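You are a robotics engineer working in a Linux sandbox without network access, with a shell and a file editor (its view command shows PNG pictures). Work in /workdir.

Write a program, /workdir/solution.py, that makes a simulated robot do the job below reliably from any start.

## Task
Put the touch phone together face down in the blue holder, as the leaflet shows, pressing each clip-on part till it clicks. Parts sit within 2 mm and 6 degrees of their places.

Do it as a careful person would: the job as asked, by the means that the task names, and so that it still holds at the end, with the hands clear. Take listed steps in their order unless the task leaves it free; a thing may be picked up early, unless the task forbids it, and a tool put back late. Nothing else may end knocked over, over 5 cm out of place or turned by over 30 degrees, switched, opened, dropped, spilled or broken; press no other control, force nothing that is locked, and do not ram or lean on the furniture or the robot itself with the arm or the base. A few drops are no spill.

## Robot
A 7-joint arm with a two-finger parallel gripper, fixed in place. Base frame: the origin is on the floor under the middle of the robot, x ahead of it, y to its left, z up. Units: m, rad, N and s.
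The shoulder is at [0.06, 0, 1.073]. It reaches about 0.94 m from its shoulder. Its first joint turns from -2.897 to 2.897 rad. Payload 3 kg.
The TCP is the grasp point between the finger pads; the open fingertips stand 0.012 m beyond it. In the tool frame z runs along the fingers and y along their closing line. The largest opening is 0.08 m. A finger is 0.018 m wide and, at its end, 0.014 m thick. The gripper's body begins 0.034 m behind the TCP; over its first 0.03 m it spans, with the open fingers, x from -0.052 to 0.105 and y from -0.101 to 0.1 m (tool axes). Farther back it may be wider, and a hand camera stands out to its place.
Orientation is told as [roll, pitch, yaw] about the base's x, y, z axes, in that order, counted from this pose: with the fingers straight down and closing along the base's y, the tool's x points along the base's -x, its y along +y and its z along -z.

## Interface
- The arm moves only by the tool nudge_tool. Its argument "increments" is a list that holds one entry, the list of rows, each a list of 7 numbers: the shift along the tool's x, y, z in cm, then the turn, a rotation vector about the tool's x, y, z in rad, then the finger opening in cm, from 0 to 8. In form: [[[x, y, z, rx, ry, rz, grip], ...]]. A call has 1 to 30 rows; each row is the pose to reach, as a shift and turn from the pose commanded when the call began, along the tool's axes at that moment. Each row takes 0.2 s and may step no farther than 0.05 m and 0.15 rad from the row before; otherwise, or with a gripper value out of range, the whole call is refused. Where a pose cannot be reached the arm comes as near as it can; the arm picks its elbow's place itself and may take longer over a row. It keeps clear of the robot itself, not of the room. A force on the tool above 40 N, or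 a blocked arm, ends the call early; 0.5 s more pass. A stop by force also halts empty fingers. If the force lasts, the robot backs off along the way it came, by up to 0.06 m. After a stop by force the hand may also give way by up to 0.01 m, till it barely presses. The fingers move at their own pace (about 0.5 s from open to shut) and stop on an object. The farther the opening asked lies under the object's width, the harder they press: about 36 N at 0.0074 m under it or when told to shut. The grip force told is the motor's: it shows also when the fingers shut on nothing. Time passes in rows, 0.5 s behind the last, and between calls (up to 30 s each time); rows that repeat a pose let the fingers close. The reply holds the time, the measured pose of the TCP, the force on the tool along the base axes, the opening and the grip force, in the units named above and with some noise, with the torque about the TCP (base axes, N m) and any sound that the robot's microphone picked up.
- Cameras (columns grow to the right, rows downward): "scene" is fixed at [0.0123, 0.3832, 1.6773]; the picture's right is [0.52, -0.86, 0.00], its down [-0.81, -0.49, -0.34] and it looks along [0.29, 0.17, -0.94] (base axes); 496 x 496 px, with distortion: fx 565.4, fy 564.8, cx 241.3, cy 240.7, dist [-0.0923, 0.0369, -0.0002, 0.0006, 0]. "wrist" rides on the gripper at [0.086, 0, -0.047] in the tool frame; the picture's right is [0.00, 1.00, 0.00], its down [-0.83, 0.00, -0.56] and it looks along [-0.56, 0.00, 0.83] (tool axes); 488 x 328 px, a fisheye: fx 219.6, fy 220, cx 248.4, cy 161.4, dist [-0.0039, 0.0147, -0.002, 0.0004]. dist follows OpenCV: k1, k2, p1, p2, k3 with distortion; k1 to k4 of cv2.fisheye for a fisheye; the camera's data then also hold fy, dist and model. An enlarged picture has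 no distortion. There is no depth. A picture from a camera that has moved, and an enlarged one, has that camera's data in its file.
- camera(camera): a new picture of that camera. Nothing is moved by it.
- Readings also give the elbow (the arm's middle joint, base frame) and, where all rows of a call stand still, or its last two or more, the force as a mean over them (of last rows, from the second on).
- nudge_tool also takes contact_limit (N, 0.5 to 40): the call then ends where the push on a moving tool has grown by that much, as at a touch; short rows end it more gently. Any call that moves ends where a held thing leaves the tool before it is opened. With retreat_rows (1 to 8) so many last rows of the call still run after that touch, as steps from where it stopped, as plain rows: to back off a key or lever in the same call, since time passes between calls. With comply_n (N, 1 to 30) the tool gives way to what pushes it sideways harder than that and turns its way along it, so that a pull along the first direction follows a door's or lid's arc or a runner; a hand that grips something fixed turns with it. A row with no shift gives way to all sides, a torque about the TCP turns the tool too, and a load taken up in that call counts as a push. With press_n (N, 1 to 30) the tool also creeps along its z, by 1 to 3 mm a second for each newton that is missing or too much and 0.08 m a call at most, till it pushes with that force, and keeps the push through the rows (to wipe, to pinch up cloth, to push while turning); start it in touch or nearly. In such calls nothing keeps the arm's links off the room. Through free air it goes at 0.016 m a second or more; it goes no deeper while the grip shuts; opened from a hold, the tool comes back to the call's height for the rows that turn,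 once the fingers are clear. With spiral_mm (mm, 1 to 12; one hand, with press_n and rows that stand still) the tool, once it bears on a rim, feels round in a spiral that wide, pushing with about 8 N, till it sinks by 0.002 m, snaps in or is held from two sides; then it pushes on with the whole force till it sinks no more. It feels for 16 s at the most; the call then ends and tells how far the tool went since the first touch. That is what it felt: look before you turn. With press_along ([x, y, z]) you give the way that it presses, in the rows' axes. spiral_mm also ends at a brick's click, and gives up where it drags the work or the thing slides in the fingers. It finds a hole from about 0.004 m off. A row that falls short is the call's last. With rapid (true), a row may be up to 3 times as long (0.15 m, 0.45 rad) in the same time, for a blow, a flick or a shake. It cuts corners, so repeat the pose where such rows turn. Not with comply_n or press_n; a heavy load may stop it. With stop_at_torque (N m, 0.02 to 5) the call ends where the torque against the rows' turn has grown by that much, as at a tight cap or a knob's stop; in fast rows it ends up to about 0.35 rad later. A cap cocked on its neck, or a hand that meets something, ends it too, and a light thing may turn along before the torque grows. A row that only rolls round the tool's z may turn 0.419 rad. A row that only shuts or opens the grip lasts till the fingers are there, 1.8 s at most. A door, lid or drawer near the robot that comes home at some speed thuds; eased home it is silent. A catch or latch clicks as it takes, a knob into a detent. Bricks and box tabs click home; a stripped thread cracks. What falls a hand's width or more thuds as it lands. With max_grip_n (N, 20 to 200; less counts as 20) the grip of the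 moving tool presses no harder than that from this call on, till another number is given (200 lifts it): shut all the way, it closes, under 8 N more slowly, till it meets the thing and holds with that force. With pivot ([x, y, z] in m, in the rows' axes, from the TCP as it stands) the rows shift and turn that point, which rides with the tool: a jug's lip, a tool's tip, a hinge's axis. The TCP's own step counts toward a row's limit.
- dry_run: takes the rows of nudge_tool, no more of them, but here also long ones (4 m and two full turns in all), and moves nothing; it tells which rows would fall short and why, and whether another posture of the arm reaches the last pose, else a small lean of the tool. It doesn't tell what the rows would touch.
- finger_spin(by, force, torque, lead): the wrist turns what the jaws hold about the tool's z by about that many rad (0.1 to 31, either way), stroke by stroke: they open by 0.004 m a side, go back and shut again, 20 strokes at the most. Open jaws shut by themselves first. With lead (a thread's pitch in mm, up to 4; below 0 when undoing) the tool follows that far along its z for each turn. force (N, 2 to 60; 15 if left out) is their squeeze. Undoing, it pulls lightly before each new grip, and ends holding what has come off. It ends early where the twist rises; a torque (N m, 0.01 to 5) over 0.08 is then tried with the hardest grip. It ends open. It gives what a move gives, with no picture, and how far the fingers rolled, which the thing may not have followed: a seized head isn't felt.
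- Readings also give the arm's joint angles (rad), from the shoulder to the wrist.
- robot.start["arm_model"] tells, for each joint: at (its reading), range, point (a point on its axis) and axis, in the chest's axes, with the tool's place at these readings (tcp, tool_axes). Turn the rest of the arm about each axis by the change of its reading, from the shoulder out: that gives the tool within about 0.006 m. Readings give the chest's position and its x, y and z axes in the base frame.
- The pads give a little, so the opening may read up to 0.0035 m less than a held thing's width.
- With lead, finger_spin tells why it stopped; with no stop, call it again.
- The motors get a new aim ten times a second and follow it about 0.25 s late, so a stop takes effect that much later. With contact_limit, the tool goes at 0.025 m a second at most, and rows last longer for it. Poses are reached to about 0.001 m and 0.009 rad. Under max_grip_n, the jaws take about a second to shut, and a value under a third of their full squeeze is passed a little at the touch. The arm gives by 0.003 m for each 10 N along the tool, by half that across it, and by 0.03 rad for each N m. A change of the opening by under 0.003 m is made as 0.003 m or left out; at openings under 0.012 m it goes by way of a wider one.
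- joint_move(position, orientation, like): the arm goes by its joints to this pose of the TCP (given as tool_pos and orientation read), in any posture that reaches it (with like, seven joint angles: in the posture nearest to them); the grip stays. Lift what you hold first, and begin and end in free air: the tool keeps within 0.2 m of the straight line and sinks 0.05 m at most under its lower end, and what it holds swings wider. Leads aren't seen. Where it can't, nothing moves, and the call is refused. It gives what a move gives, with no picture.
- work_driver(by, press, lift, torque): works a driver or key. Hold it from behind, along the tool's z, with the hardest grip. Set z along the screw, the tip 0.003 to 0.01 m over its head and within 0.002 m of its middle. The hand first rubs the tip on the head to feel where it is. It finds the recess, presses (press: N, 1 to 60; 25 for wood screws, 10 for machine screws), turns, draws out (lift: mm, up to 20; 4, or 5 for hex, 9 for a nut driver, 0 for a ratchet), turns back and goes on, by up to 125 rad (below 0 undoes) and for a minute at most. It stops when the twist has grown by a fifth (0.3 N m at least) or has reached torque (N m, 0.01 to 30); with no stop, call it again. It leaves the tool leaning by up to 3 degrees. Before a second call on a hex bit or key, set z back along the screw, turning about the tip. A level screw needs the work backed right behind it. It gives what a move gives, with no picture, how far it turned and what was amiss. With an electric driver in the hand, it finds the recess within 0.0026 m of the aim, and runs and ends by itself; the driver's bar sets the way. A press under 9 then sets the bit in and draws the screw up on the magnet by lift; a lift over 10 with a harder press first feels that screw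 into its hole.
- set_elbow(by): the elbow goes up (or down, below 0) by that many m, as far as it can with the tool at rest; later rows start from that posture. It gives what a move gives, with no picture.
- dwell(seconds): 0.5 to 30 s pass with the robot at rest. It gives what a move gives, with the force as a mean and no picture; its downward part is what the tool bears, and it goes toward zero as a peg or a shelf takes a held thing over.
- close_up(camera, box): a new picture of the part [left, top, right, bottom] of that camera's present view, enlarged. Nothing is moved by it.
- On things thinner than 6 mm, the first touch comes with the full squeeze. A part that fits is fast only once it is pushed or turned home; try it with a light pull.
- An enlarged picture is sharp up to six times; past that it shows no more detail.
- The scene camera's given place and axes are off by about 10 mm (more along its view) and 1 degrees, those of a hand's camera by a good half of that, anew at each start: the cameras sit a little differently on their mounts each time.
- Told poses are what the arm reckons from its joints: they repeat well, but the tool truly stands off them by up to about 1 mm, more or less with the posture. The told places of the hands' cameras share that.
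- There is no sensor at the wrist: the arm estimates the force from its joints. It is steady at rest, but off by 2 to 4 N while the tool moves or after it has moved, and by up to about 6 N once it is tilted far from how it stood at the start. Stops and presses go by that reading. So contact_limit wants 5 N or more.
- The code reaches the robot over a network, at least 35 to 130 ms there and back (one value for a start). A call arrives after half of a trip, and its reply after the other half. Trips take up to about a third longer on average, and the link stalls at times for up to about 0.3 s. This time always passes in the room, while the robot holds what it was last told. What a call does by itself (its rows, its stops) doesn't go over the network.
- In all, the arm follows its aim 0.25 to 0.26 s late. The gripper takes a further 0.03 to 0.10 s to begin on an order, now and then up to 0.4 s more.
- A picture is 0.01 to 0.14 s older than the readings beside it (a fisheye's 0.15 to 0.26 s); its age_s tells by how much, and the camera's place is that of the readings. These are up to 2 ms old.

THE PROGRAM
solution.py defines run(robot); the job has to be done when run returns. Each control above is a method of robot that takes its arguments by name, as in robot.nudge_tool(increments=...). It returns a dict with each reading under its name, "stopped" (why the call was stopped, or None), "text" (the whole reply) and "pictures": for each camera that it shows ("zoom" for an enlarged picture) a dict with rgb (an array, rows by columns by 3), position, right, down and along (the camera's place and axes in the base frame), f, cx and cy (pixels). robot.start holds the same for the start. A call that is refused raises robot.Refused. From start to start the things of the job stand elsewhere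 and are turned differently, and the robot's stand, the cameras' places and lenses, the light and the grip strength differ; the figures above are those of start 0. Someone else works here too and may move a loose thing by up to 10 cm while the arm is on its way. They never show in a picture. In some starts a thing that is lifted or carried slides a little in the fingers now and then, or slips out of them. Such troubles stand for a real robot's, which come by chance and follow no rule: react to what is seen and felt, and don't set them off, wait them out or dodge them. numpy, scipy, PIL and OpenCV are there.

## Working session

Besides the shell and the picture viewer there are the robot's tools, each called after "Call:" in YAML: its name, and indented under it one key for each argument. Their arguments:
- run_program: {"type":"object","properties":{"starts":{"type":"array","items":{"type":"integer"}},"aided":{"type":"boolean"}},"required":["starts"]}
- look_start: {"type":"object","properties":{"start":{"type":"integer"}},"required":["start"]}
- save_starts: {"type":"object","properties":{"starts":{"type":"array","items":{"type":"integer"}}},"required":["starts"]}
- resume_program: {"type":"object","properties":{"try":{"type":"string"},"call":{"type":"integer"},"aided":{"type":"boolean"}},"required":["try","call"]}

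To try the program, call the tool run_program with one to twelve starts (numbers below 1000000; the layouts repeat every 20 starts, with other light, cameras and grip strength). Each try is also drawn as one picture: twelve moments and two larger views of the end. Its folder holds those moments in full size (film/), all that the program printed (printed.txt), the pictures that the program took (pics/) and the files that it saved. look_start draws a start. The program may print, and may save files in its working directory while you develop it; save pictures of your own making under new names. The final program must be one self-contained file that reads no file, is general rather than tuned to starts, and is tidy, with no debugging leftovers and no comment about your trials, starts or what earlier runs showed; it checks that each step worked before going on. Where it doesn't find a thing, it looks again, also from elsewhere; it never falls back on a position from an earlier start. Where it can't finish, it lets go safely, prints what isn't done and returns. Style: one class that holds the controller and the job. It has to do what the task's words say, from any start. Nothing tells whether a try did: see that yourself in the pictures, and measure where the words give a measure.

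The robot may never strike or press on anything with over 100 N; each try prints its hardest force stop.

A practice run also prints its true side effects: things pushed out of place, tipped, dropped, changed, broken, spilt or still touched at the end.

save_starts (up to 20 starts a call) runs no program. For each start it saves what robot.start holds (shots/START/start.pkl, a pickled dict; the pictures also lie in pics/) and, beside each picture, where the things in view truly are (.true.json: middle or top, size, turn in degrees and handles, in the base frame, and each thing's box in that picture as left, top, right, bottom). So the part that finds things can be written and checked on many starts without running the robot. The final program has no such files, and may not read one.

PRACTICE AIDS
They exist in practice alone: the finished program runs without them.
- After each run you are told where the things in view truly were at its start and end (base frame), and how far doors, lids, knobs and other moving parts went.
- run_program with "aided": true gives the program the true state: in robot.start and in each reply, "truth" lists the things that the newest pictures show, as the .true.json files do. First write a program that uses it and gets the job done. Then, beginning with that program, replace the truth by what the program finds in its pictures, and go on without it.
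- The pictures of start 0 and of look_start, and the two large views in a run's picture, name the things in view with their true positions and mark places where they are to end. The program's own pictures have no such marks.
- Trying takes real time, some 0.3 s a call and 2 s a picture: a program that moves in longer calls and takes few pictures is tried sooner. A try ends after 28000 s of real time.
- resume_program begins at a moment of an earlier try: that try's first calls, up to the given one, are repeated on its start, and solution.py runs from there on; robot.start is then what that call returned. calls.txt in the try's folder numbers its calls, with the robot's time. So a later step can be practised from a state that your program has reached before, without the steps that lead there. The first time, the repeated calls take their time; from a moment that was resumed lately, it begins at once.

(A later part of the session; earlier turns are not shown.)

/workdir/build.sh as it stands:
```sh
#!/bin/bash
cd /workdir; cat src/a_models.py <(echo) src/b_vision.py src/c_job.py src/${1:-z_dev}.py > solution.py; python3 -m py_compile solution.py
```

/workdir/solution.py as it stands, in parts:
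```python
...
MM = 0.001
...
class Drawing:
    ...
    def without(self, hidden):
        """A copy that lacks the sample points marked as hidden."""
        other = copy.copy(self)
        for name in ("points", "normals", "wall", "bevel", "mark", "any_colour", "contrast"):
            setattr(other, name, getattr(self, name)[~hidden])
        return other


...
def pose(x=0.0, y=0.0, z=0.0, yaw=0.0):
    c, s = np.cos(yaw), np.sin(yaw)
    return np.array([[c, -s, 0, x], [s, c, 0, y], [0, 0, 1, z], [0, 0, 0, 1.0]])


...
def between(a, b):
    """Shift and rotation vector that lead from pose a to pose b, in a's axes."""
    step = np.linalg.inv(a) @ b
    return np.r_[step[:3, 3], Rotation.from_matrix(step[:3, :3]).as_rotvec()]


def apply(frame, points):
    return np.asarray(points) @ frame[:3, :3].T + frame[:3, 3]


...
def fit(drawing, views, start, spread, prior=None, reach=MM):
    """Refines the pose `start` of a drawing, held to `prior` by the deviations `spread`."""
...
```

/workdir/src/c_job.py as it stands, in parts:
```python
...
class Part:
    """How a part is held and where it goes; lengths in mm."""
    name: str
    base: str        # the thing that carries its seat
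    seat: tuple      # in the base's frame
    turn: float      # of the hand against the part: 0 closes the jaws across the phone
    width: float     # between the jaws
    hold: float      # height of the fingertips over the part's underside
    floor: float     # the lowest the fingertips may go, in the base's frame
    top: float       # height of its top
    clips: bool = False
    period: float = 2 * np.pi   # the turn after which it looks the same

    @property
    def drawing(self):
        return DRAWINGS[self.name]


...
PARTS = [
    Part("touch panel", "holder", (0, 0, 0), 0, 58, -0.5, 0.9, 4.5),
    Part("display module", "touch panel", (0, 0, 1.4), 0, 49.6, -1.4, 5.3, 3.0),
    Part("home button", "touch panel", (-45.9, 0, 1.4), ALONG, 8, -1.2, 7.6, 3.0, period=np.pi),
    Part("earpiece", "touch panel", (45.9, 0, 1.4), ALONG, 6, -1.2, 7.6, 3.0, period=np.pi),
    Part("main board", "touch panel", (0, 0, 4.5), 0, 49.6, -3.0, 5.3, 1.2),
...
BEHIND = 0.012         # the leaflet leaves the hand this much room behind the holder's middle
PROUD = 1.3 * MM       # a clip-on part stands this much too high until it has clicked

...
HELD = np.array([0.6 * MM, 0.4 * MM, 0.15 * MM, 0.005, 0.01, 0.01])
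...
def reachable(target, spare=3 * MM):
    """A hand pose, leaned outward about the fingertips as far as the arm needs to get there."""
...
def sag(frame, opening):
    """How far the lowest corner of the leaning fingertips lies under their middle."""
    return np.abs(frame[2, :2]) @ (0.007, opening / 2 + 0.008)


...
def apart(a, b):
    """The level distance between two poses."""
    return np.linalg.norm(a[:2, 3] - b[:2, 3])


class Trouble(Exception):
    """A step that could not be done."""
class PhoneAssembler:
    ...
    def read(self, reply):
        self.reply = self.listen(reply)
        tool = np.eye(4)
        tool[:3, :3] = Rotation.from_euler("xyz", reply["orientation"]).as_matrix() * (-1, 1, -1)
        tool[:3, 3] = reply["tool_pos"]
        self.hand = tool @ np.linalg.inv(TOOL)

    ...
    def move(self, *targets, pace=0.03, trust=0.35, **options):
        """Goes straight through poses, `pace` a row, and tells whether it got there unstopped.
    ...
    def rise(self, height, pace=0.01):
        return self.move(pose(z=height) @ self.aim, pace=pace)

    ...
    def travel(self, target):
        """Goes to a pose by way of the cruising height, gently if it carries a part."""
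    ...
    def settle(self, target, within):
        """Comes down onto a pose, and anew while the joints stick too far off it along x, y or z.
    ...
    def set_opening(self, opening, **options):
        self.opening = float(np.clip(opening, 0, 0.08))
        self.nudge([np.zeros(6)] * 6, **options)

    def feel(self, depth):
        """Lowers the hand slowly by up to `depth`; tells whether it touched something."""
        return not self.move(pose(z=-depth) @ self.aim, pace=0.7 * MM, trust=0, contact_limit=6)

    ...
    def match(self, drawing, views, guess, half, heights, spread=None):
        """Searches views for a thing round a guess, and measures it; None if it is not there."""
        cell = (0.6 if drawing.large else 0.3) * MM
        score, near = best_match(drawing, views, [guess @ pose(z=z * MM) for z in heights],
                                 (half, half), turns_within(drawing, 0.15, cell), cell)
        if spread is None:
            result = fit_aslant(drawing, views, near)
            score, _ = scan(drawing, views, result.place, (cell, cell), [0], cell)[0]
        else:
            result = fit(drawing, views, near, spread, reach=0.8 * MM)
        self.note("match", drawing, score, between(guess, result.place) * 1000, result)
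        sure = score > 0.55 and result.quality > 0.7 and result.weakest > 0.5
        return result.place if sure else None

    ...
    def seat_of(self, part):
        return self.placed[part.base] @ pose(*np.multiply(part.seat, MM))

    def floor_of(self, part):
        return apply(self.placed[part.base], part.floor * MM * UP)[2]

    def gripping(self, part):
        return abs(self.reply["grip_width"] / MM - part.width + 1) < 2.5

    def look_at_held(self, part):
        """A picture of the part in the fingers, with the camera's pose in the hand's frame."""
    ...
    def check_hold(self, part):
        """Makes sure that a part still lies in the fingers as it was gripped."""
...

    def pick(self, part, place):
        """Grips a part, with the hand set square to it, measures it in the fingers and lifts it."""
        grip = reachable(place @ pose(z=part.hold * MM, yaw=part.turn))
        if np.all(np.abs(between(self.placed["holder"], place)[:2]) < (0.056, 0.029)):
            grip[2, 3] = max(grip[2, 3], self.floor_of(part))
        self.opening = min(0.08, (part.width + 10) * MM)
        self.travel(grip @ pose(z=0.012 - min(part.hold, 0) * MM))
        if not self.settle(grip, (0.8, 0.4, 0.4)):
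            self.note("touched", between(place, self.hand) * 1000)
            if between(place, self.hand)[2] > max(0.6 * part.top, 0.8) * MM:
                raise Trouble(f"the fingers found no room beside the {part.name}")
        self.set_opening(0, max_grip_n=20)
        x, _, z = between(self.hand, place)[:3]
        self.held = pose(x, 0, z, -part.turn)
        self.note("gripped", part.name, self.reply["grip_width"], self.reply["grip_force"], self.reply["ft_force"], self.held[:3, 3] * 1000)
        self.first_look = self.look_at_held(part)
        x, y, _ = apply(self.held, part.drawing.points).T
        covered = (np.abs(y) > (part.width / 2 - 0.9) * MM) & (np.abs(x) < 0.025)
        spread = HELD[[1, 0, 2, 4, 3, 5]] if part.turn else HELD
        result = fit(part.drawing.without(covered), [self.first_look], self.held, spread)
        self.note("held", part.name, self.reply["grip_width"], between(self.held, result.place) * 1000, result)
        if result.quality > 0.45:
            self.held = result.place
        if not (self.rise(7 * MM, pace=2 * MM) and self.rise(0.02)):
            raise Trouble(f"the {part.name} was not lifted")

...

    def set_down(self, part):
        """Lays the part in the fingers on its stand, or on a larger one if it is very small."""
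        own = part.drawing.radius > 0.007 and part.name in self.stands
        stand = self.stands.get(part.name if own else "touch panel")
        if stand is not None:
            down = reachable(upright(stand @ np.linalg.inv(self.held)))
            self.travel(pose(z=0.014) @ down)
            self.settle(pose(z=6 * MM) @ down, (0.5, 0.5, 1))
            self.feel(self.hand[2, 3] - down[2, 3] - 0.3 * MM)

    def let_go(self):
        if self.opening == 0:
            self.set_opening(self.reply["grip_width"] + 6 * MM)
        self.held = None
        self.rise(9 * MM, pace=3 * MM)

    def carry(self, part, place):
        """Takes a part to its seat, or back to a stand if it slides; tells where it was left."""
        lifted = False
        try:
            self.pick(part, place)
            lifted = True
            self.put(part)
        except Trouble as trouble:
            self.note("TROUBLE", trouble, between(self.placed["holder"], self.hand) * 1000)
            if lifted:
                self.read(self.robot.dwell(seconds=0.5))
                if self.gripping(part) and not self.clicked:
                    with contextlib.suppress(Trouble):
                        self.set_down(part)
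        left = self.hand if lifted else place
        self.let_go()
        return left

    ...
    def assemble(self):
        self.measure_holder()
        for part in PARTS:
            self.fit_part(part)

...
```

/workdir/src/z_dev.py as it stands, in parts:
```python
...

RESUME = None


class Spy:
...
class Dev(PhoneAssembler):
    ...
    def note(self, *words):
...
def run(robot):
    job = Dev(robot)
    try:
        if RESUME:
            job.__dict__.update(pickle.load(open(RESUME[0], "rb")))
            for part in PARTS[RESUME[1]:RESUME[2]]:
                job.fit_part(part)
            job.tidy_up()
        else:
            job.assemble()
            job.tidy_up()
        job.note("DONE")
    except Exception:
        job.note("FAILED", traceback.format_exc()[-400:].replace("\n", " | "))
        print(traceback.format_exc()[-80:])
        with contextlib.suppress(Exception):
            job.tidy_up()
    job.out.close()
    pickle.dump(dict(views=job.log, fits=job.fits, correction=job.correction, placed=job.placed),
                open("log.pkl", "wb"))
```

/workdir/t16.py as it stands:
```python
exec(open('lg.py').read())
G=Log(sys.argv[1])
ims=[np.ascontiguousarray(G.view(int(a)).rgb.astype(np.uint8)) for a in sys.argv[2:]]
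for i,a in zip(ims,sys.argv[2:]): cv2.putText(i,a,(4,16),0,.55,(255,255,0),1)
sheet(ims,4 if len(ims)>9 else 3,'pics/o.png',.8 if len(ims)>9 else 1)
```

```bash
cd /workdir && python3 - <<'E'
s=open('src/c_job.py').read()
def rep(a,b):
    global s
    assert s.count(a)==1,(s.count(a),a)
    s=s.replace(a,b)
rep('''    period: float = 2 * np.pi   # the turn after which it looks the same
''','''    period: float = 2 * np.pi   # the turn after which it looks the same
    sunken: bool = False        # its seat lies so far under `floor` that it needs a short grip
''')
rep('''ALONG, 8, -1.2, 7.6, 3.0, period=np.pi),''','''ALONG, 8, -1.2, 7.4, 3.0, False, np.pi, True),''')
rep('''ALONG, 6, -1.2, 7.6, 3.0, period=np.pi),''','''ALONG, 6, -1.2, 7.4, 3.0, False, np.pi, True),''')
rep('''        sure = score > 0.55 and result.quality > 0.7 and result.weakest > 0.5
''','''        sure = min(score, result.weakest) > 0.5 and result.quality > max(0.7, 1.35 - score)
''')
a=s.index('    def pick(self'); b=s.index('    def set_down(self')
s=s[:a]+'''    def grip(self, part, place):
        """Shuts the fingers on a part and measures how it lies in them."""
        self.set_opening(0, max_grip_n=20)
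        x, _, z = between(self.hand, place)[:3]
        self.held = pose(x, 0, z, -part.turn)
        self.note("gripped", part.name, self.reply["grip_width"], self.reply["grip_force"], self.reply["ft_force"], self.held[:3, 3] * 1000)
        self.first_look = self.look_at_held(part)
        x, y, _ = apply(self.held, part.drawing.points).T
        covered = (np.abs(y) > (part.width / 2 - 0.9) * MM) & (np.abs(x) < 0.025)
        spread = HELD[[1, 0, 2, 4, 3, 5]] if part.turn else HELD
        result = fit(part.drawing.without(covered), [self.first_look], self.held, spread)
        self.note("held", part.name, self.reply["grip_width"], between(self.held, result.place) * 1000, result)
        if result.quality > 0.45:
            self.held = result.place

    def pick(self, part, place):
        """Takes a part with the hand set square to it, and lifts it clear."""
        target = reachable(place @ pose(z=part.hold * MM, yaw=part.turn))
        if apart(place, self.seat_of(part)) < 0.015:
            target[2, 3] = max(target[2, 3], self.floor_of(part))
        self.opening = min(0.08, (part.width + 10) * MM)
        self.travel(target @ pose(z=0.012 - min(part.hold, 0) * MM))
        if not self.settle(target, (0.8, 0.4, 0.4)):
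            self.note("touched", between(place, self.hand) * 1000)
            if between(place, self.hand)[2] > max(0.6 * part.top, 0.8) * MM:
                raise Trouble(f"the fingers found no room beside the {part.name}")
        self.grip(part, place)
        if not (self.rise(7 * MM, pace=2 * MM) and self.rise(0.02)):
            raise Trouble(f"the {part.name} was not lifted")

    def lower(self, part, goal, floor, from_afar=True):
        """Brings the held part over a goal and lowers it as far as the fingers have room."""
        down = goal @ np.linalg.inv(self.held)
        lowest = max(down[2, 3], floor) + sag(reachable(down), part.width * MM)
        start = max(down[2, 3] + (8 if part.base == "holder" else 4.5) * MM, lowest + 2 * MM)
        over = pose(z=start - down[2, 3]) @ reachable(down)
        if from_afar:
            self.travel(pose(z=8 * MM) @ over)
            self.check_hold(part)
        if not self.settle(over, (0.28, 0.28, 1)):
            raise Trouble(f"the {part.name} did not get down to its place")
        touched = self.feel(self.hand[2, 3] - lowest)
        self.note("lowered", part.name, touched, between(down, self.hand) * 1000, (self.hand[2, 3] - lowest) * 1000, self.reply["ft_force"])

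    def shorten_grip(self, part):
        """Lays a part on the display, near its seat, and takes it anew by its upper edge."""
        rest = self.placed["display module"] @ pose(0.35 * part.seat[0] * MM, 0, 3 * MM)
        self.lower(part, rest, rest[2, 3] + 0.4 * MM)
        self.open_jaws()
        self.settle(reachable(rest @ pose(z=(part.top - SHORT_GRIP) * MM, yaw=part.turn)), (1, 1, 0.25))
        self.grip(part, rest)
        self.rise(4.5 * MM, pace=2 * MM)

    def put(self, part):
        """Carries a part to its seat."""
        if part.sunken:
            self.shorten_grip(part)
        seat = self.seat_of(part) @ pose(z=PROUD * part.clips)
        self.lower(part, seat, self.floor_of(part), from_afar=not part.sunken)
        if not (self.clicked or part.sunken):
            self.check_hold(part)

'''+s[b:]
rep('''    def let_go(self):
        if self.opening == 0:
            self.set_opening(self.reply["grip_width"] + 6 * MM)
        self.held = None
        self.rise(9 * MM, pace=3 * MM)
''','''    def open_jaws(self):
        if self.opening == 0:
            self.set_opening(self.reply["grip_width"] + 6 * MM)
        self.held = None

    def let_go(self):
        self.open_jaws()
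        self.rise(9 * MM, pace=3 * MM)
''')
rep('''PROUD = 1.3 * MM ''','''SHORT_GRIP = 1.8       # mm of a part's height that the fingers cover in a short grip
PROUD = 1.3 * MM ''')
rep('''                if self.gripping(part) and not self.clicked:
''','''                if self.held is not None and self.gripping(part) and not self.clicked:
''')
open('src/c_job.py','w').write(s)
z=open('src/z_dev.py').read()
if 'LAST = ' not in z:
    z=z.replace('RESUME = None\n','RESUME = None\nLAST = None\n').replace('''        else:
            job.assemble()
''','''        else:
            if LAST:
                del PARTS[LAST:]
            job.assemble()
''')
    open('src/z_dev.py','w').write(z)
E
sed -i 's|^RESUME = None|RESUME = ("/workdir/runs/025_start29/state_116.pkl", 2, 4)|' src/z_dev.py && ./build.sh && grep -n "^RESUME\|^LAST" solution.py
```

```text
1238:RESUME = ("/workdir/runs/025_start29/state_116.pkl", 2, 4)
1239:LAST = None
```

Call:
resume_program:
  try: "025_start29"
  call: 116
  aided: true

```text
start 29: the program ran to its end; ended at 380 s after 126 calls; force stops 0; side effects: none; picture: runs/029_start29/film.png
truly, at the start (base frame, m): touch panel middle [0.097, 0.73, 0.76], turned -45.0 degrees; white display module middle [0.156, 0.79, 0.757], turned -45.0 degrees; earpiece middle [0.157, 0.609, 0.757], turned -44.0 degrees; home button middle [0.192, 0.576, 0.757], turned -44.0 degrees; main board middle [0.213, 0.846, 0.757], turned -45.0 degrees; ringer middle [0.187, 0.641, 0.758], turned -44.0 degrees; coin motor middle [0.222, 0.607, 0.758], turned -44.0 degrees; shield can middle [0.226, 0.542, 0.757], turned -44.0 degrees; square camera middle [0.261, 0.509, 0.76], turned -44.0 degrees; inner frame middle [0.367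, 0.46, 0.759], turned -45.0 degrees; yellow sim card middle [0.257, 0.574, 0.756], turned -44.0 degrees; memory card middle [0.291, 0.541, 0.756], turned -44.0 degrees; teal battery middle [0.426, 0.52, 0.758], turned -45.0 degrees; rose gold cover middle [0.484, 0.578, 0.759], turned -45.0 degrees; small parts rest middle [0.224, 0.575, 0.748], turned -44.0 degrees; frame rest middle [0.426, 0.52, 0.75], turned -45.0 degrees
truly, at the end (base frame, m): touch panel middle [0.315, 0.698, 0.762], turned -45.0 degrees; white display module middle [0.315, 0.698, 0.761], turned -45.0 degrees; earpiece middle [0.348, 0.666, 0.761], turned -45.0 degrees; home button middle [0.282, 0.73, 0.761], turned -45.0 degrees; main board middle [0.213, 0.846, 0.757], turned -45.0 degrees; ringer middle [0.187, 0.641, 0.758], turned -44.0 degrees; coin motor middle [0.222, 0.607, 0.758], turned -44.0 degrees; shield can middle [0.226, 0.542, 0.757], turned -44.0 degrees; square camera middle [0.261, 0.509, 0.76], turned -44.0 degrees; inner frame middle [0.367, 0.46, 0.759], turned -45.0 degrees; yellow sim card middle [0.257, 0.574, 0.756], turned -44.0 degrees; memory card middle [0.291, 0.541, 0.756], turned -44.0 degrees; teal battery middle [0.426, 0.52, 0.758], turned -45.0 degrees; rose gold cover middle [0.484, 0.578, 0.759], turned -45.0 degrees; small parts rest middle [0.224, 0.575, 0.748], turned -44.0 degrees; panel rest middle [0.157, 0.789, 0.748], turned -45.0 degrees
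```

```bash
cd /workdir && grep -vE "drift" runs/029_start29/out.txt | cut -c1-150 | sed -n 1,60p
```

```text
c0 ===== home button
c4 base touch panel [-0.25  0.05  0.05  0.16  0.13 -0.08] q=0.58 w=0.01 fit#0 v0
c16 candidates 0.62[  -1.2 -173.6   -2.   100. ] 0.46[-203.2   18.    -2.   200. ] 0.44[ 228.  -109.6   -2.   100. ]
c20 match home button 0.79 [ -0.55  -0.39  -0.41  -0.32  -0.03 -77.31] q=0.91 w=0.86 fit#1 v8
c22 settle [-0.11  0.35 -0.44 -0.04  0.31  3.52]
c23 settle [-0.33 -0.14 -0.04 -0.04  0.31  3.52]
c24 gripped home button 0.0067 36.10 [-1.7, 0.3, 0.7] [0.26 0.   1.24]
c25 truth-in-hand [-0.08 -0.64  3.1 ]
c25 held home button 0.0067 [ 0.01  0.42  0.04 -4.63  0.13 -0.2 ] q=1.00 w=1.00 fit#2 v10
c29 truth-in-hand [-0.4 -0.   2.8]
c29 hold home button 0.0000 v11
c30 settle [ 0.15 -0.3  -0.17 -0.13 -1.63 -0.71]
c31 settle [ 0.01 -0.3   0.03 -0.13 -1.63 -0.71]
c32 lowered home button False [-0.07  0.33  1.63 -0.13 -1.63 -0.71] -0.0882 [-0.3, 0.0, 0.3]
c34 settle [ 0.02  0.54 -0.05  0.    3.   -0.51]
c35 gripped home button 0.0072 17.40 [-0.4, 0.4, 0.4] [-0.02  0.   -1.05]
c36 truth-in-hand [ 0.88 -0.14  0.  ]
c36 held home button 0.0072 [ 0.06 -1.04 -0.12 -8.9   0.05 -0.  ] q=1.00 w=1.00 fit#3 v12
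c38 settle [-0.22  0.11  0.08 -0.06 -5.9   2.54]
c39 lowered home button False [-0.33  0.18  4.66 -0.06 -5.9   2.54] -0.22 [-1.0, 0.1, -0.3]
c45 match home button 0.78 [ -0.04  -0.55   0.1  -20.47  32.56   6.54] q=0.98 w=0.97 fit#4 v13
c45 seated home button [ -0.04  -0.55   0.1  -20.47  32.56   6.54] 0.38
c45 ===== earpiece
c51 base touch panel [-0.03 -0.22 -0.05  0.1   0.18  0.33] q=0.58 w=0.01 fit#5 v15
c51 candidates 0.64[ -49.2 -174.4   -2.     0. ] 0.51[ 46.  -35.6  -2.    0. ] 0.51[200.8 -57.2  -2.    0. ]
c55 match earpiece 0.86 [-0.49 -0.76 -0.16 -0.16  0.   25.37] q=1.00 w=1.00 fit#6 v18
c57 settle [-0.62  0.01  0.4   2.01  2.15 -4.16]
c58 settle [ 0.22 -0.3   0.6   2.01  2.15 -4.16]
c59 settle [-0.56 -0.3  -0.1   0.01 -2.84  2.85]
c60 gripped earpiece 0.0050 22.70 [-0.8, 0.1, -0.5] [0.49 0.   1.3 ]
c61 truth-in-hand [-0.18  0.    2.9 ]
c61 held earpiece 0.0050 [ 0.04  0.13  0.02 -1.18  0.07 -1.14] q=1.00 w=1.00 fit#7 v20
c65 truth-in-hand [0.53 0.24 2.  ]
c65 hold earpiece 0.0000 v21
c66 settle [-0.01  0.17  0.06 -3.07  1.82  1.35]
c67 lowered earpiece False [ 0.13  0.02  1.76 -3.07  1.82  1.35] 0.0369 [-0.5, 0.1, -0.1]
c69 settle [ 0.29 -0.19 -0.25 -0.    2.    2.49]
c70 settle [ 0.15 -0.19  0.25 -0.    2.    2.49]
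c71 gripped earpiece 0.0000 8.30 [-0.3, -0.7, 1.4] [-0.21  0.   -2.45]
c71 TROUBLE the earpiece is not in the fingers [   16.6      0.22     6.85     1.57     1.57 -1567.58]
c76 candidates 0.84[  17.4     1.02   -2.   3141.59] 0.55[  18.2    13.82   -2.   3141.59] 0.49[ 47.8  -14.98  10.     0.  ]
c80 match earpiece 0.87 [-0.11 -0.5   6.81 -4.5   1.62  0.68] q=1.00 w=1.00 fit#8 v23
c82 settle [-0.61  0.14  1.34 -0.41 -0.49 -6.47]
c83 settle [-0.61 -0.15  1.34 -0.37 -0.5   2.53]
c84 settle [ 0.1  -0.29  0.94 -0.37 -0.5   2.53]
c85 settle [-0.28 -0.36  0.94 -0.37  1.5   2.53]
c86 settle [-0.42 -0.36  0.94 -0.37  1.5   2.53]
c87 settle [ 0.01 -0.07  0.94 -0.39  0.51 -2.47]
c88 gripped earpiece 0.0050 23.00 [0.1, -1.6, 5.7] [ 0.13  0.   -0.24]
c89 truth-in-hand [ 0.38 -0.68  0.4 ]
c89 held earpiece 0.0050 [ 0.09 -0.48 -0.04 -1.5   0.09 -0.64] q=1.00 w=1.00 fit#9 v25
c93 truth-in-hand [ 0.87 -0.04  0.5 ]
c93 hold earpiece 0.0000 v26
c94 settle [ 0.19  0.37 -0.33  3.91  0.51  3.84]
c95 settle [ 0.33  0.37 -0.23  3.91  0.51  3.84]
c96 settle [-0.41  0.26 -0.34 -5.07  3.52 -5.15]
c97 settle [-0.2   0.19 -0.03 -5.07  3.52 -5.15]
c98 lowered earpiece False [-0.27  0.26 -0.03 -5.07  3.52 -5.15] -0.17 [0.0, -0.4, -0.9]
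c100 settle [-0.26 -0.46 -0.15 -3.99 -5.    2.48]
c101 gripped earpiece 0.0050 22.40 [-0.9, -1.2, -0.3] [ 0.26  0.   -1.05]
```

```bash
cd /workdir && grep -vE "drift" runs/029_start29/out.txt | cut -c1-150 | sed -n 61,80p; grep -E "^c(6[6-9]|7[0-2]|3[2-5]|9[89]|10[01]) " runs/029_start29/replies.txt | cut -c1-330; python3 t16.py 29:29 12 20 21 23 24 25 27 28 29
```

```text
c102 truth-in-hand [-0.28 -0.16 -1.  ]
c102 held earpiece 0.0050 [ 0.11  0.76  0.07  2.31  0.   -0.08] q=0.76 w=0.76 fit#10 v27
c104 settle [ 0.07 -0.43 -0.17 -3.98 -2.7   5.12]
c105 settle [ 0.17 -0.07  0.23  1.99  0.31 -1.87]
c106 lowered earpiece False [ 0.11 -0.    4.87  1.99  0.31 -1.87] -0.17 [-1.8, -0.7, -0.3]
c112 match earpiece 0.86 [ -1.05   0.56  -0.07 -11.12  -5.94   1.63] q=0.91 w=0.84 fit#11 v28
c112 seated earpiece [ -1.05   0.56  -0.07 -11.12  -5.94   1.63] 0.0241
c117 match stand 0.76 [-2.52  0.25  0.56 -0.37  0.09 -0.01] q=0.84 w=0.84 fit#12 v30
c120 stand 0.0358
c121 MOVED main board [201. 835. 757. -45.] [213. 846. 757. -45.]
c121 MOVED panel rest [145. 778. 748. -45.] [157. 789. 748. -45.]
c124 DONE
c32 nudge_tool 7 [ 0.    0.    0.28  0.   -0.    0.    0.  ] {'contact_limit': 6} STOP= None | clock: 231.5 | tool_pos: [0.3055, 0.7076, 0.7753] | orientation: [0.0, -0.003, 0.784] | ft_force: [-0.3, 0.0, 0.3] | mean force: [-0.45, -0.28, 0.48] | ft_torque: [-0.07, 0.09, -0.16] | grip_width: 0.0067 | grip_force: 35.8 | joint ang
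c33 nudge_tool 6 [0.   0.   0.   0.   0.   0.   1.27] {} STOP= None | clock: 233.3 | tool_pos: [0.3054, 0.7076, 0.7753] | orientation: [0.0, -0.003, 0.784] | ft_force: [-0.3, 0.0, 0.2] | mean force: [-0.33, 0.02, 0.25] | ft_torque: [-0.08, 0.08, -0.16] | grip_width: 0.0127 | grip_force: 0.0 | joint angles: [1.22, 1.028, 0.024, 1
c34 nudge_tool 3 [-0.02 -0.01 -0.08 -0.    0.   -0.    1.27] {'contact_limit': 7} STOP= None | clock: 234.4 | tool_pos: [0.3057, 0.7075, 0.7761] | orientation: [0.0, -0.003, 0.784] | ft_force: [-0.4, 0.4, 0.3] | mean force: [-0.35, 0.34, 0.42] | ft_torque: [-0.14, 0.1, -0.13] | grip_width: 0.0127 | grip_force: 0.0 | joint angles
c35 nudge_tool 6 [0. 0. 0. 0. 0. 0. 0.] {'max_grip_n': 20} STOP= None | clock: 236.4 | tool_pos: [0.3057, 0.7075, 0.776] | orientation: [0.0, -0.003, 0.784] | ft_force: [-0.4, 0.4, 0.4] | mean force: [-0.35, 0.34, 0.4] | ft_torque: [-0.14, 0.1, -0.13] | grip_width: 0.0072 | grip_force: 17.4 | joint angles: [1.22, 1.026, 0.024, 1
c66 nudge_tool 6 [ 0.  -0.   0.8  0.   0.   0.   0. ] {'contact_limit': 7} STOP= None | clock: 280.7 | tool_pos: [0.3284, 0.6853, 0.7782] | orientation: [0.003, -0.003, 0.787] | ft_force: [-0.1, 0.3, -0.3] | mean force: [-0.08, 0.42, -0.4] | ft_torque: [-0.08, 0.12, 0.03] | grip_width: 0.005 | grip_force: 22.0 | joint angles: [1
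c67 nudge_tool 7 [ 0.   -0.    0.28  0.   -0.    0.    0.  ] {'contact_limit': 6} STOP= None | clock: 282.7 | tool_pos: [0.3282, 0.6853, 0.7754] | orientation: [0.003, -0.003, 0.787] | ft_force: [-0.5, 0.1, -0.1] | mean force: [-0.38, 0.07, -0.14] | ft_torque: [-0.09, 0.08, 0.11] | grip_width: 0.005 | grip_force: 22.5 | joint an
c68 nudge_tool 6 [0.  0.  0.  0.  0.  0.  1.1] {} STOP= None | clock: 284.5 | tool_pos: [0.3286, 0.6852, 0.7757] | orientation: [0.0, -0.002, 0.787] | ft_force: [-0.8, -0.7, -0.4] | mean force: [-0.77, -0.6, -0.32] | ft_torque: [0.15, 0.03, 0.0] | grip_width: 0.011 | grip_force: 0.0 | joint angles: [1.189, 0.981, 0.01, 1.328, -0
c69 nudge_tool 3 [ 0.03  0.   -0.08  0.    0.    0.    1.1 ] {'contact_limit': 7} STOP= None | clock: 285.6 | tool_pos: [0.3277, 0.6851, 0.7759] | orientation: [0.0, -0.002, 0.787] | ft_force: [-0.4, -0.5, 0.5] | mean force: [-0.45, -0.5, 0.36] | ft_torque: [0.05, 0.1, -0.08] | grip_width: 0.011 | grip_force: 0.0 | joint angles:
c70 nudge_tool 7 [-0.01 -0.01 -0.01  0.    0.    0.    1.1 ] {'contact_limit': 7} STOP= None | clock: 287.6 | tool_pos: [0.3278, 0.6852, 0.7764] | orientation: [0.0, -0.002, 0.787] | ft_force: [0.2, -1.1, 0.2] | mean force: [0.21, -1.04, 0.2] | ft_torque: [0.15, 0.08, 0.06] | grip_width: 0.011 | grip_force: 0.1 | joint angles: [
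c71 nudge_tool 6 [0. 0. 0. 0. 0. 0. 0.] {'max_grip_n': 20} STOP= None | clock: 289.8 | tool_pos: [0.3277, 0.6852, 0.7774] | orientation: [0.0, -0.002, 0.787] | ft_force: [-0.3, -0.7, 1.4] | mean force: [-0.26, -0.89, 1.3] | ft_torque: [-0.04, 0.03, -0.06] | grip_width: 0.0 | grip_force: 8.3 | joint angles: [1.19, 0.977, 0.012, 1
c72 dwell 1 [] {'seconds': 0.5} STOP= None | clock: 290.9 | tool_pos: [0.3277, 0.6852, 0.7774] | orientation: [0.0, -0.002, 0.787] | ft_force: [-0.4, -0.7, 1.4] | mean force: [-0.39, -0.7, 1.48] | ft_torque: [-0.04, 0.02, -0.06] | grip_width: 0.0 | grip_force: 8.0 | joint angles: [1.19, 0.977, 0.012, 1.332, -0.014, 0.833, 0.419]
c98 nudge_tool 9 [ 0.   -0.    0.43  0.   -0.    0.    0.  ] {'contact_limit': 6} STOP= None | clock: 332.7 | tool_pos: [0.3288, 0.6856, 0.7752] | orientation: [0.005, -0.005, 0.78] | ft_force: [0.0, -0.4, -0.9] | mean force: [0.0, -0.43, -0.99] | ft_torque: [0.05, 0.16, 0.05] | grip_width: 0.005 | grip_force: 22.8 | joint angle
c99 nudge_tool 6 [0.  0.  0.  0.  0.  0.  1.1] {} STOP= None | clock: 334.6 | tool_pos: [0.3284, 0.6853, 0.7753] | orientation: [0.0, -0.002, 0.785] | ft_force: [-0.6, -0.9, -0.4] | mean force: [-0.51, -0.82, -0.54] | ft_torque: [0.06, 0.09, 0.0] | grip_width: 0.011 | grip_force: 0.0 | joint angles: [1.176, 0.981, 0.028, 1.33, -
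c100 nudge_tool 3 [ 0.06 -0.   -0.08  0.    0.   -0.    1.1 ] {'contact_limit': 7} STOP= None | clock: 335.8 | tool_pos: [0.328, 0.6857, 0.776] | orientation: [0.004, 0.005, 0.787] | ft_force: [-0.9, -1.3, -0.4] | mean force: [-0.92, -1.14, -0.29] | ft_torque: [0.14, 0.08, -0.16] | grip_width: 0.011 | grip_force: 0.0 | joint ang
c101 nudge_tool 6 [0. 0. 0. 0. 0. 0. 0.] {'max_grip_n': 20} STOP= None | clock: 337.8 | tool_pos: [0.328, 0.6857, 0.776] | orientation: [0.004, 0.005, 0.787] | ft_force: [-0.9, -1.2, -0.3] | mean force: [-1.0, -1.22, -0.38] | ft_torque: [0.14, 0.09, -0.17] | grip_width: 0.005 | grip_force: 22.4 | joint angles: [1.173, 0.983, 0.0
```

View /workdir/pics/o.png

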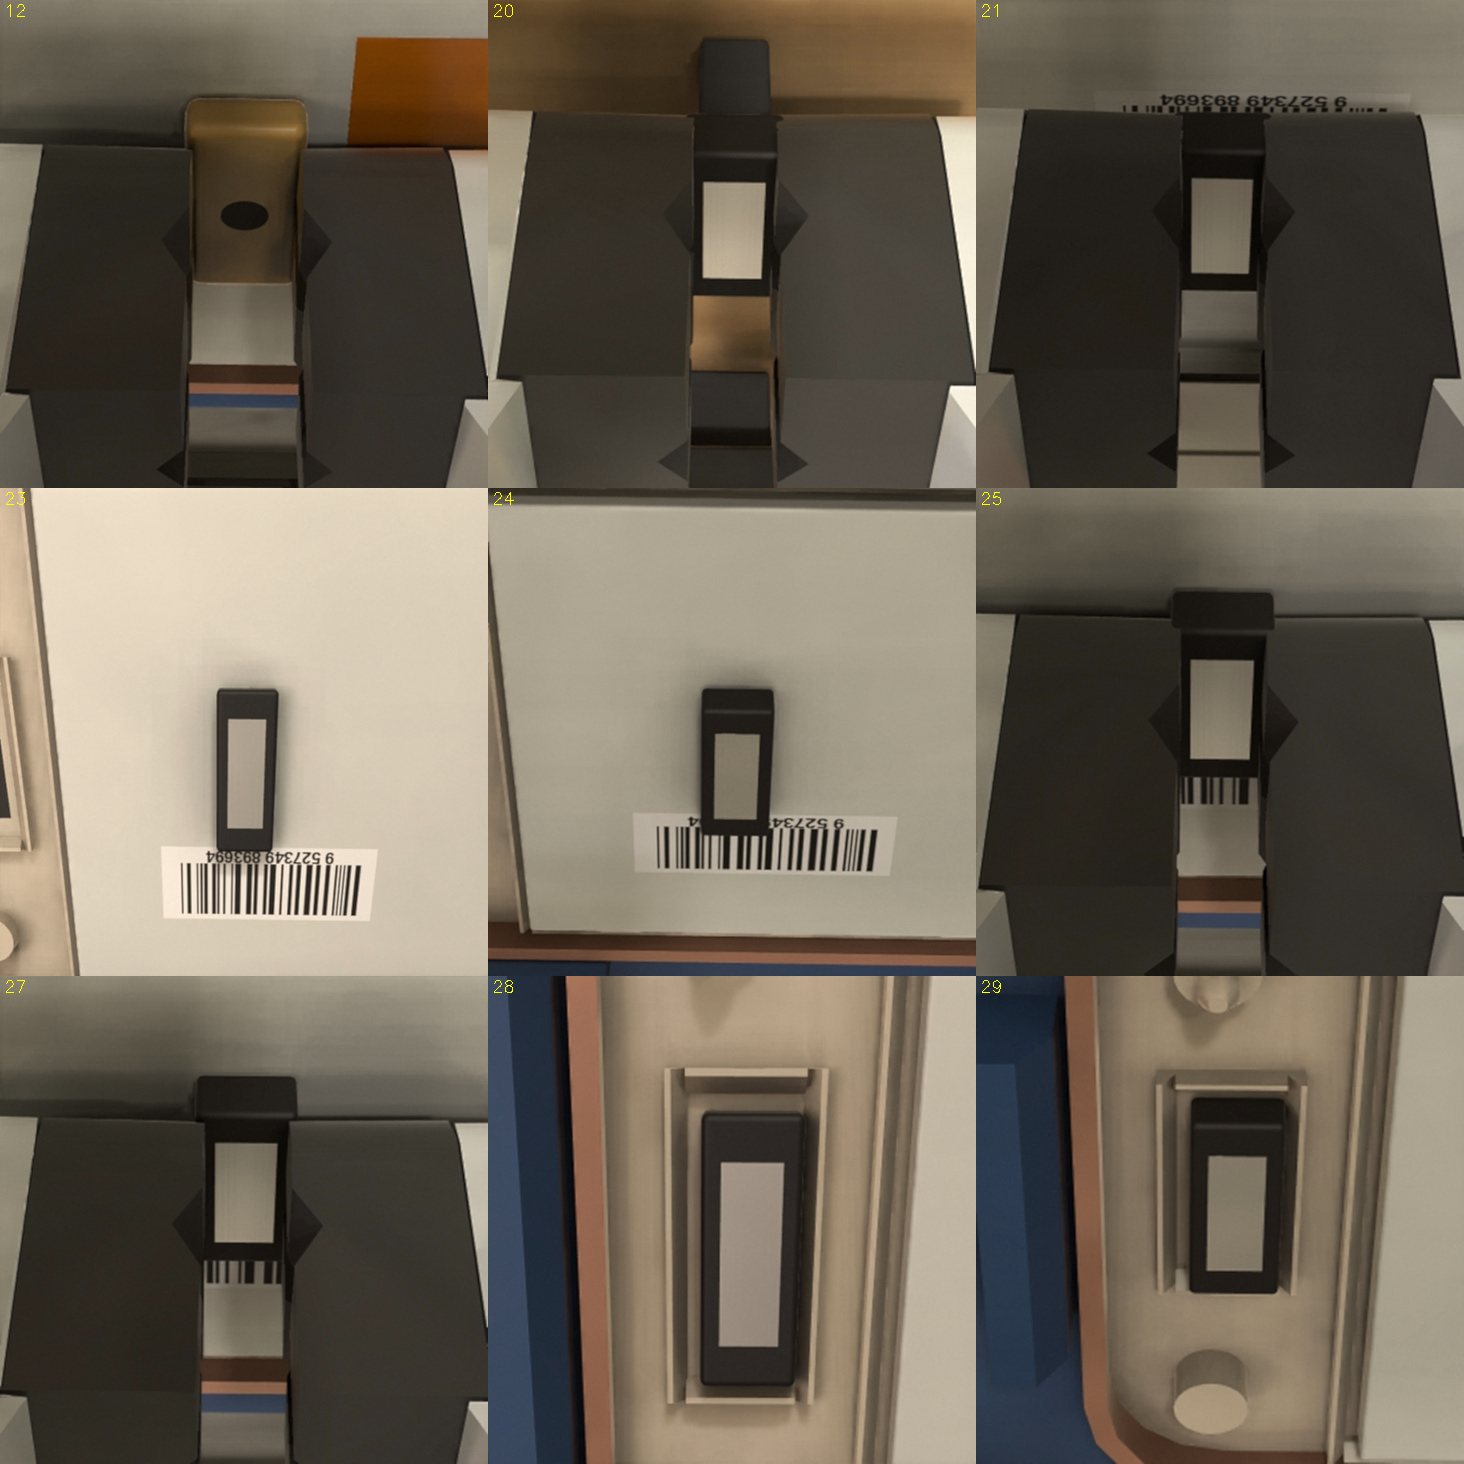

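```bash
cd /workdir && grep -h " press battery\| press shield" runs/025_start2[1-4]/out.txt | cut -c1-90 | head -30; grep -h " level " runs/02[45]_start*/out.txt | cut -c1-60 | head -24; echo; grep -h "lowered" runs/02[45]_start*/out.txt | grep True | awk '{print $3}' | sort | uniq -c;  grep -h "lowered" runs/02[45]_start*/out.txt | grep True | cut -c1-130 | sort -k3,3 | head -40
```

```text
c270 press shield can 0.53 [0.2 1.1 5.9] False
c271 press shield can 0.33 [-0.8  1.6  9.4] False
c272 press shield can 0.13 [-1.6  0.6 14.8] False
c273 press shield can -1.37 [-5.8 -0.7 19.9] True
c461 press battery 0.53 [-0.5 -2.   6.5] False
c462 press battery 0.43 [-0.3 -1.9  9.6] False
c463 press battery -0.77 [-4.4 -2.8 14.6] True
c291 press shield can 0.33 [ 0.5 -2.1  5.6] False
c292 press shield can 0.23 [ 0.7 -2.6  8.6] False
c293 press shield can -0.0649 [-1.6 -4.3 14. ] False
c294 press shield can -0.46 [-2.5 -5.2 20.2] False
c295 press shield can -1.46 [-2.8 -5.9 21.7] True
c480 press battery 0.74 [-2.4 -2.6  4.5] False
c481 press battery -0.56 [-2.4 -4.3  8.6] True
c299 press shield can 0.27 [ 0.5 -1.5  4.7] False
c300 press shield can 0.0670 [ 0.6 -1.2  7.7] False
c301 press shield can -1.03 [-0.4 -4.1 13.1] True
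c482 press battery 0.57 [-1.4 -0.4  4.8] False
c483 press battery -0.53 [-0.7 -1.1  8.6] True
c270 press shield can 0.44 [ 0.3 -2.2  7.1] False
c271 press shield can 0.24 [ 0.2 -1.4  9.8] False
c272 press shield can -0.0620 [-1.3 -2.9 14.9] False
c273 press shield can -1.06 [-1.8 -5.  19.5] True
c455 press battery 1.04 [-0.7 -1.3  3.6] False
c456 press battery 0.74 [-0.8 -3.   8.8] False
c457 press battery -0.56 [-1.  -3.8 13.8] True
c14 level 0.7582 [1.0, -1.5, 1.4]
c16 level 0.7591 [0.2, -0.5, -0.3]
c14 level 0.7583 [-0.7, 0.4, -0.3]
c14 level 0.7583 [-0.4, 0.0, 2.2]
c14 level 0.7587 [-0.6, -0.6, 0.1]
c16 level 0.7581 [-1.2, -0.7, 1.6]
c14 level 0.7589 [-0.4, 1.3, 0.5]
c14 level 0.7578 [0.1, -0.7, 0.4]
c14 level 0.7583 [-0.3, -2.6, 2.0]
c16 level 0.7582 [-0.3, -0.3, -0.1]
c16 level 0.7582 [0.1, -1.1, 0.1]
c14 level 0.7583 [1.5, -1.4, -1.4]
c14 level 0.7584 [0.1, 0.2, -0.2]
c14 level 0.7590 [-0.8, 0.4, 0.1]
c14 level 0.7586 [-0.5, -2.0, 1.2]
c14 level 0.7578 [2.1, 0.4, 1.4]
c18 level 0.7580 [-0.7, -0.4, 0.0]
c14 level 0.7584 [-0.5, 1.2, 0.6]
c14 level 0.7573 [0.5, 0.0, 0.4]
c14 level 0.7586 [-0.3, -0.1, 1.0]
c14 level 0.7579 [-1.2, -0.7, 1.0]
c14 level 0.7584 [0.0, 1.0, 0.3]
c14 level 0.7584 [-0.2, 1.5, 1.3]
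c14 level 0.7589 [1.1, -0.1, -0.2]
```

```bash
cd /workdir && python3 - <<'E'
s=open('src/c_job.py').read()
a=s.index('    def shorten_grip(self'); b=s.index('    def set_down(self')
s=s[:a]+'''    def shorten_grip(self, part):
        """Lays a part on the display, near its seat, and takes it anew by its upper edge.

        The fingertips first touch the display; tells how much higher than expected it is.
        """
        rest = self.placed["display module"] @ pose(0.35 * part.seat[0] * MM, 0, 3 * MM)
        self.lower(part, rest, rest[2, 3] + 0.4 * MM)
        over = self.aim
        self.move(pose(z=-2.4 * MM) @ over, pace=0.8 * MM, trust=0, contact_limit=15)
        error = self.hand[2, 3] - sag(self.hand, part.width * MM) - rest[2, 3]
        self.note("display", error * 1000, self.reply["ft_force"])
        rest[2, 3] += error
        target = reachable(rest @ pose(z=(part.top - SHORT_GRIP) * MM, yaw=part.turn))
        self.rise(4 * MM, pace=2 * MM)
        self.settle(target, (1, 1, 0.25))
        self.open_jaws()
        self.grip(part, rest)
        self.rise(4.5 * MM, pace=2 * MM)
        return error

    def put(self, part):
        """Carries a part to its seat."""
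        seat, floor = self.seat_of(part) @ pose(z=PROUD * part.clips), self.floor_of(part)
        if part.sunken:
            floor += self.shorten_grip(part)
        self.lower(part, seat, floor, from_afar=not part.sunken)
        if not (self.clicked or part.sunken):
            self.check_hold(part)

'''+s[b:]
s=s.replace('''        over = self.aim
        self.move(pose(z=-2.4 * MM) @ over, pace''','''        self.move(pose(z=-2.4 * MM) @ self.aim, pace''')
open('src/c_job.py','w').write(s)
E
sed -i 's|^RESUME = .*|RESUME = None|; s|^LAST = .*|LAST = 4|' src/z_dev.py && ./build.sh && grep -n "^RESUME\|^LAST" solution.py
```

```text
1248:RESUME = None
1249:LAST = 4
```

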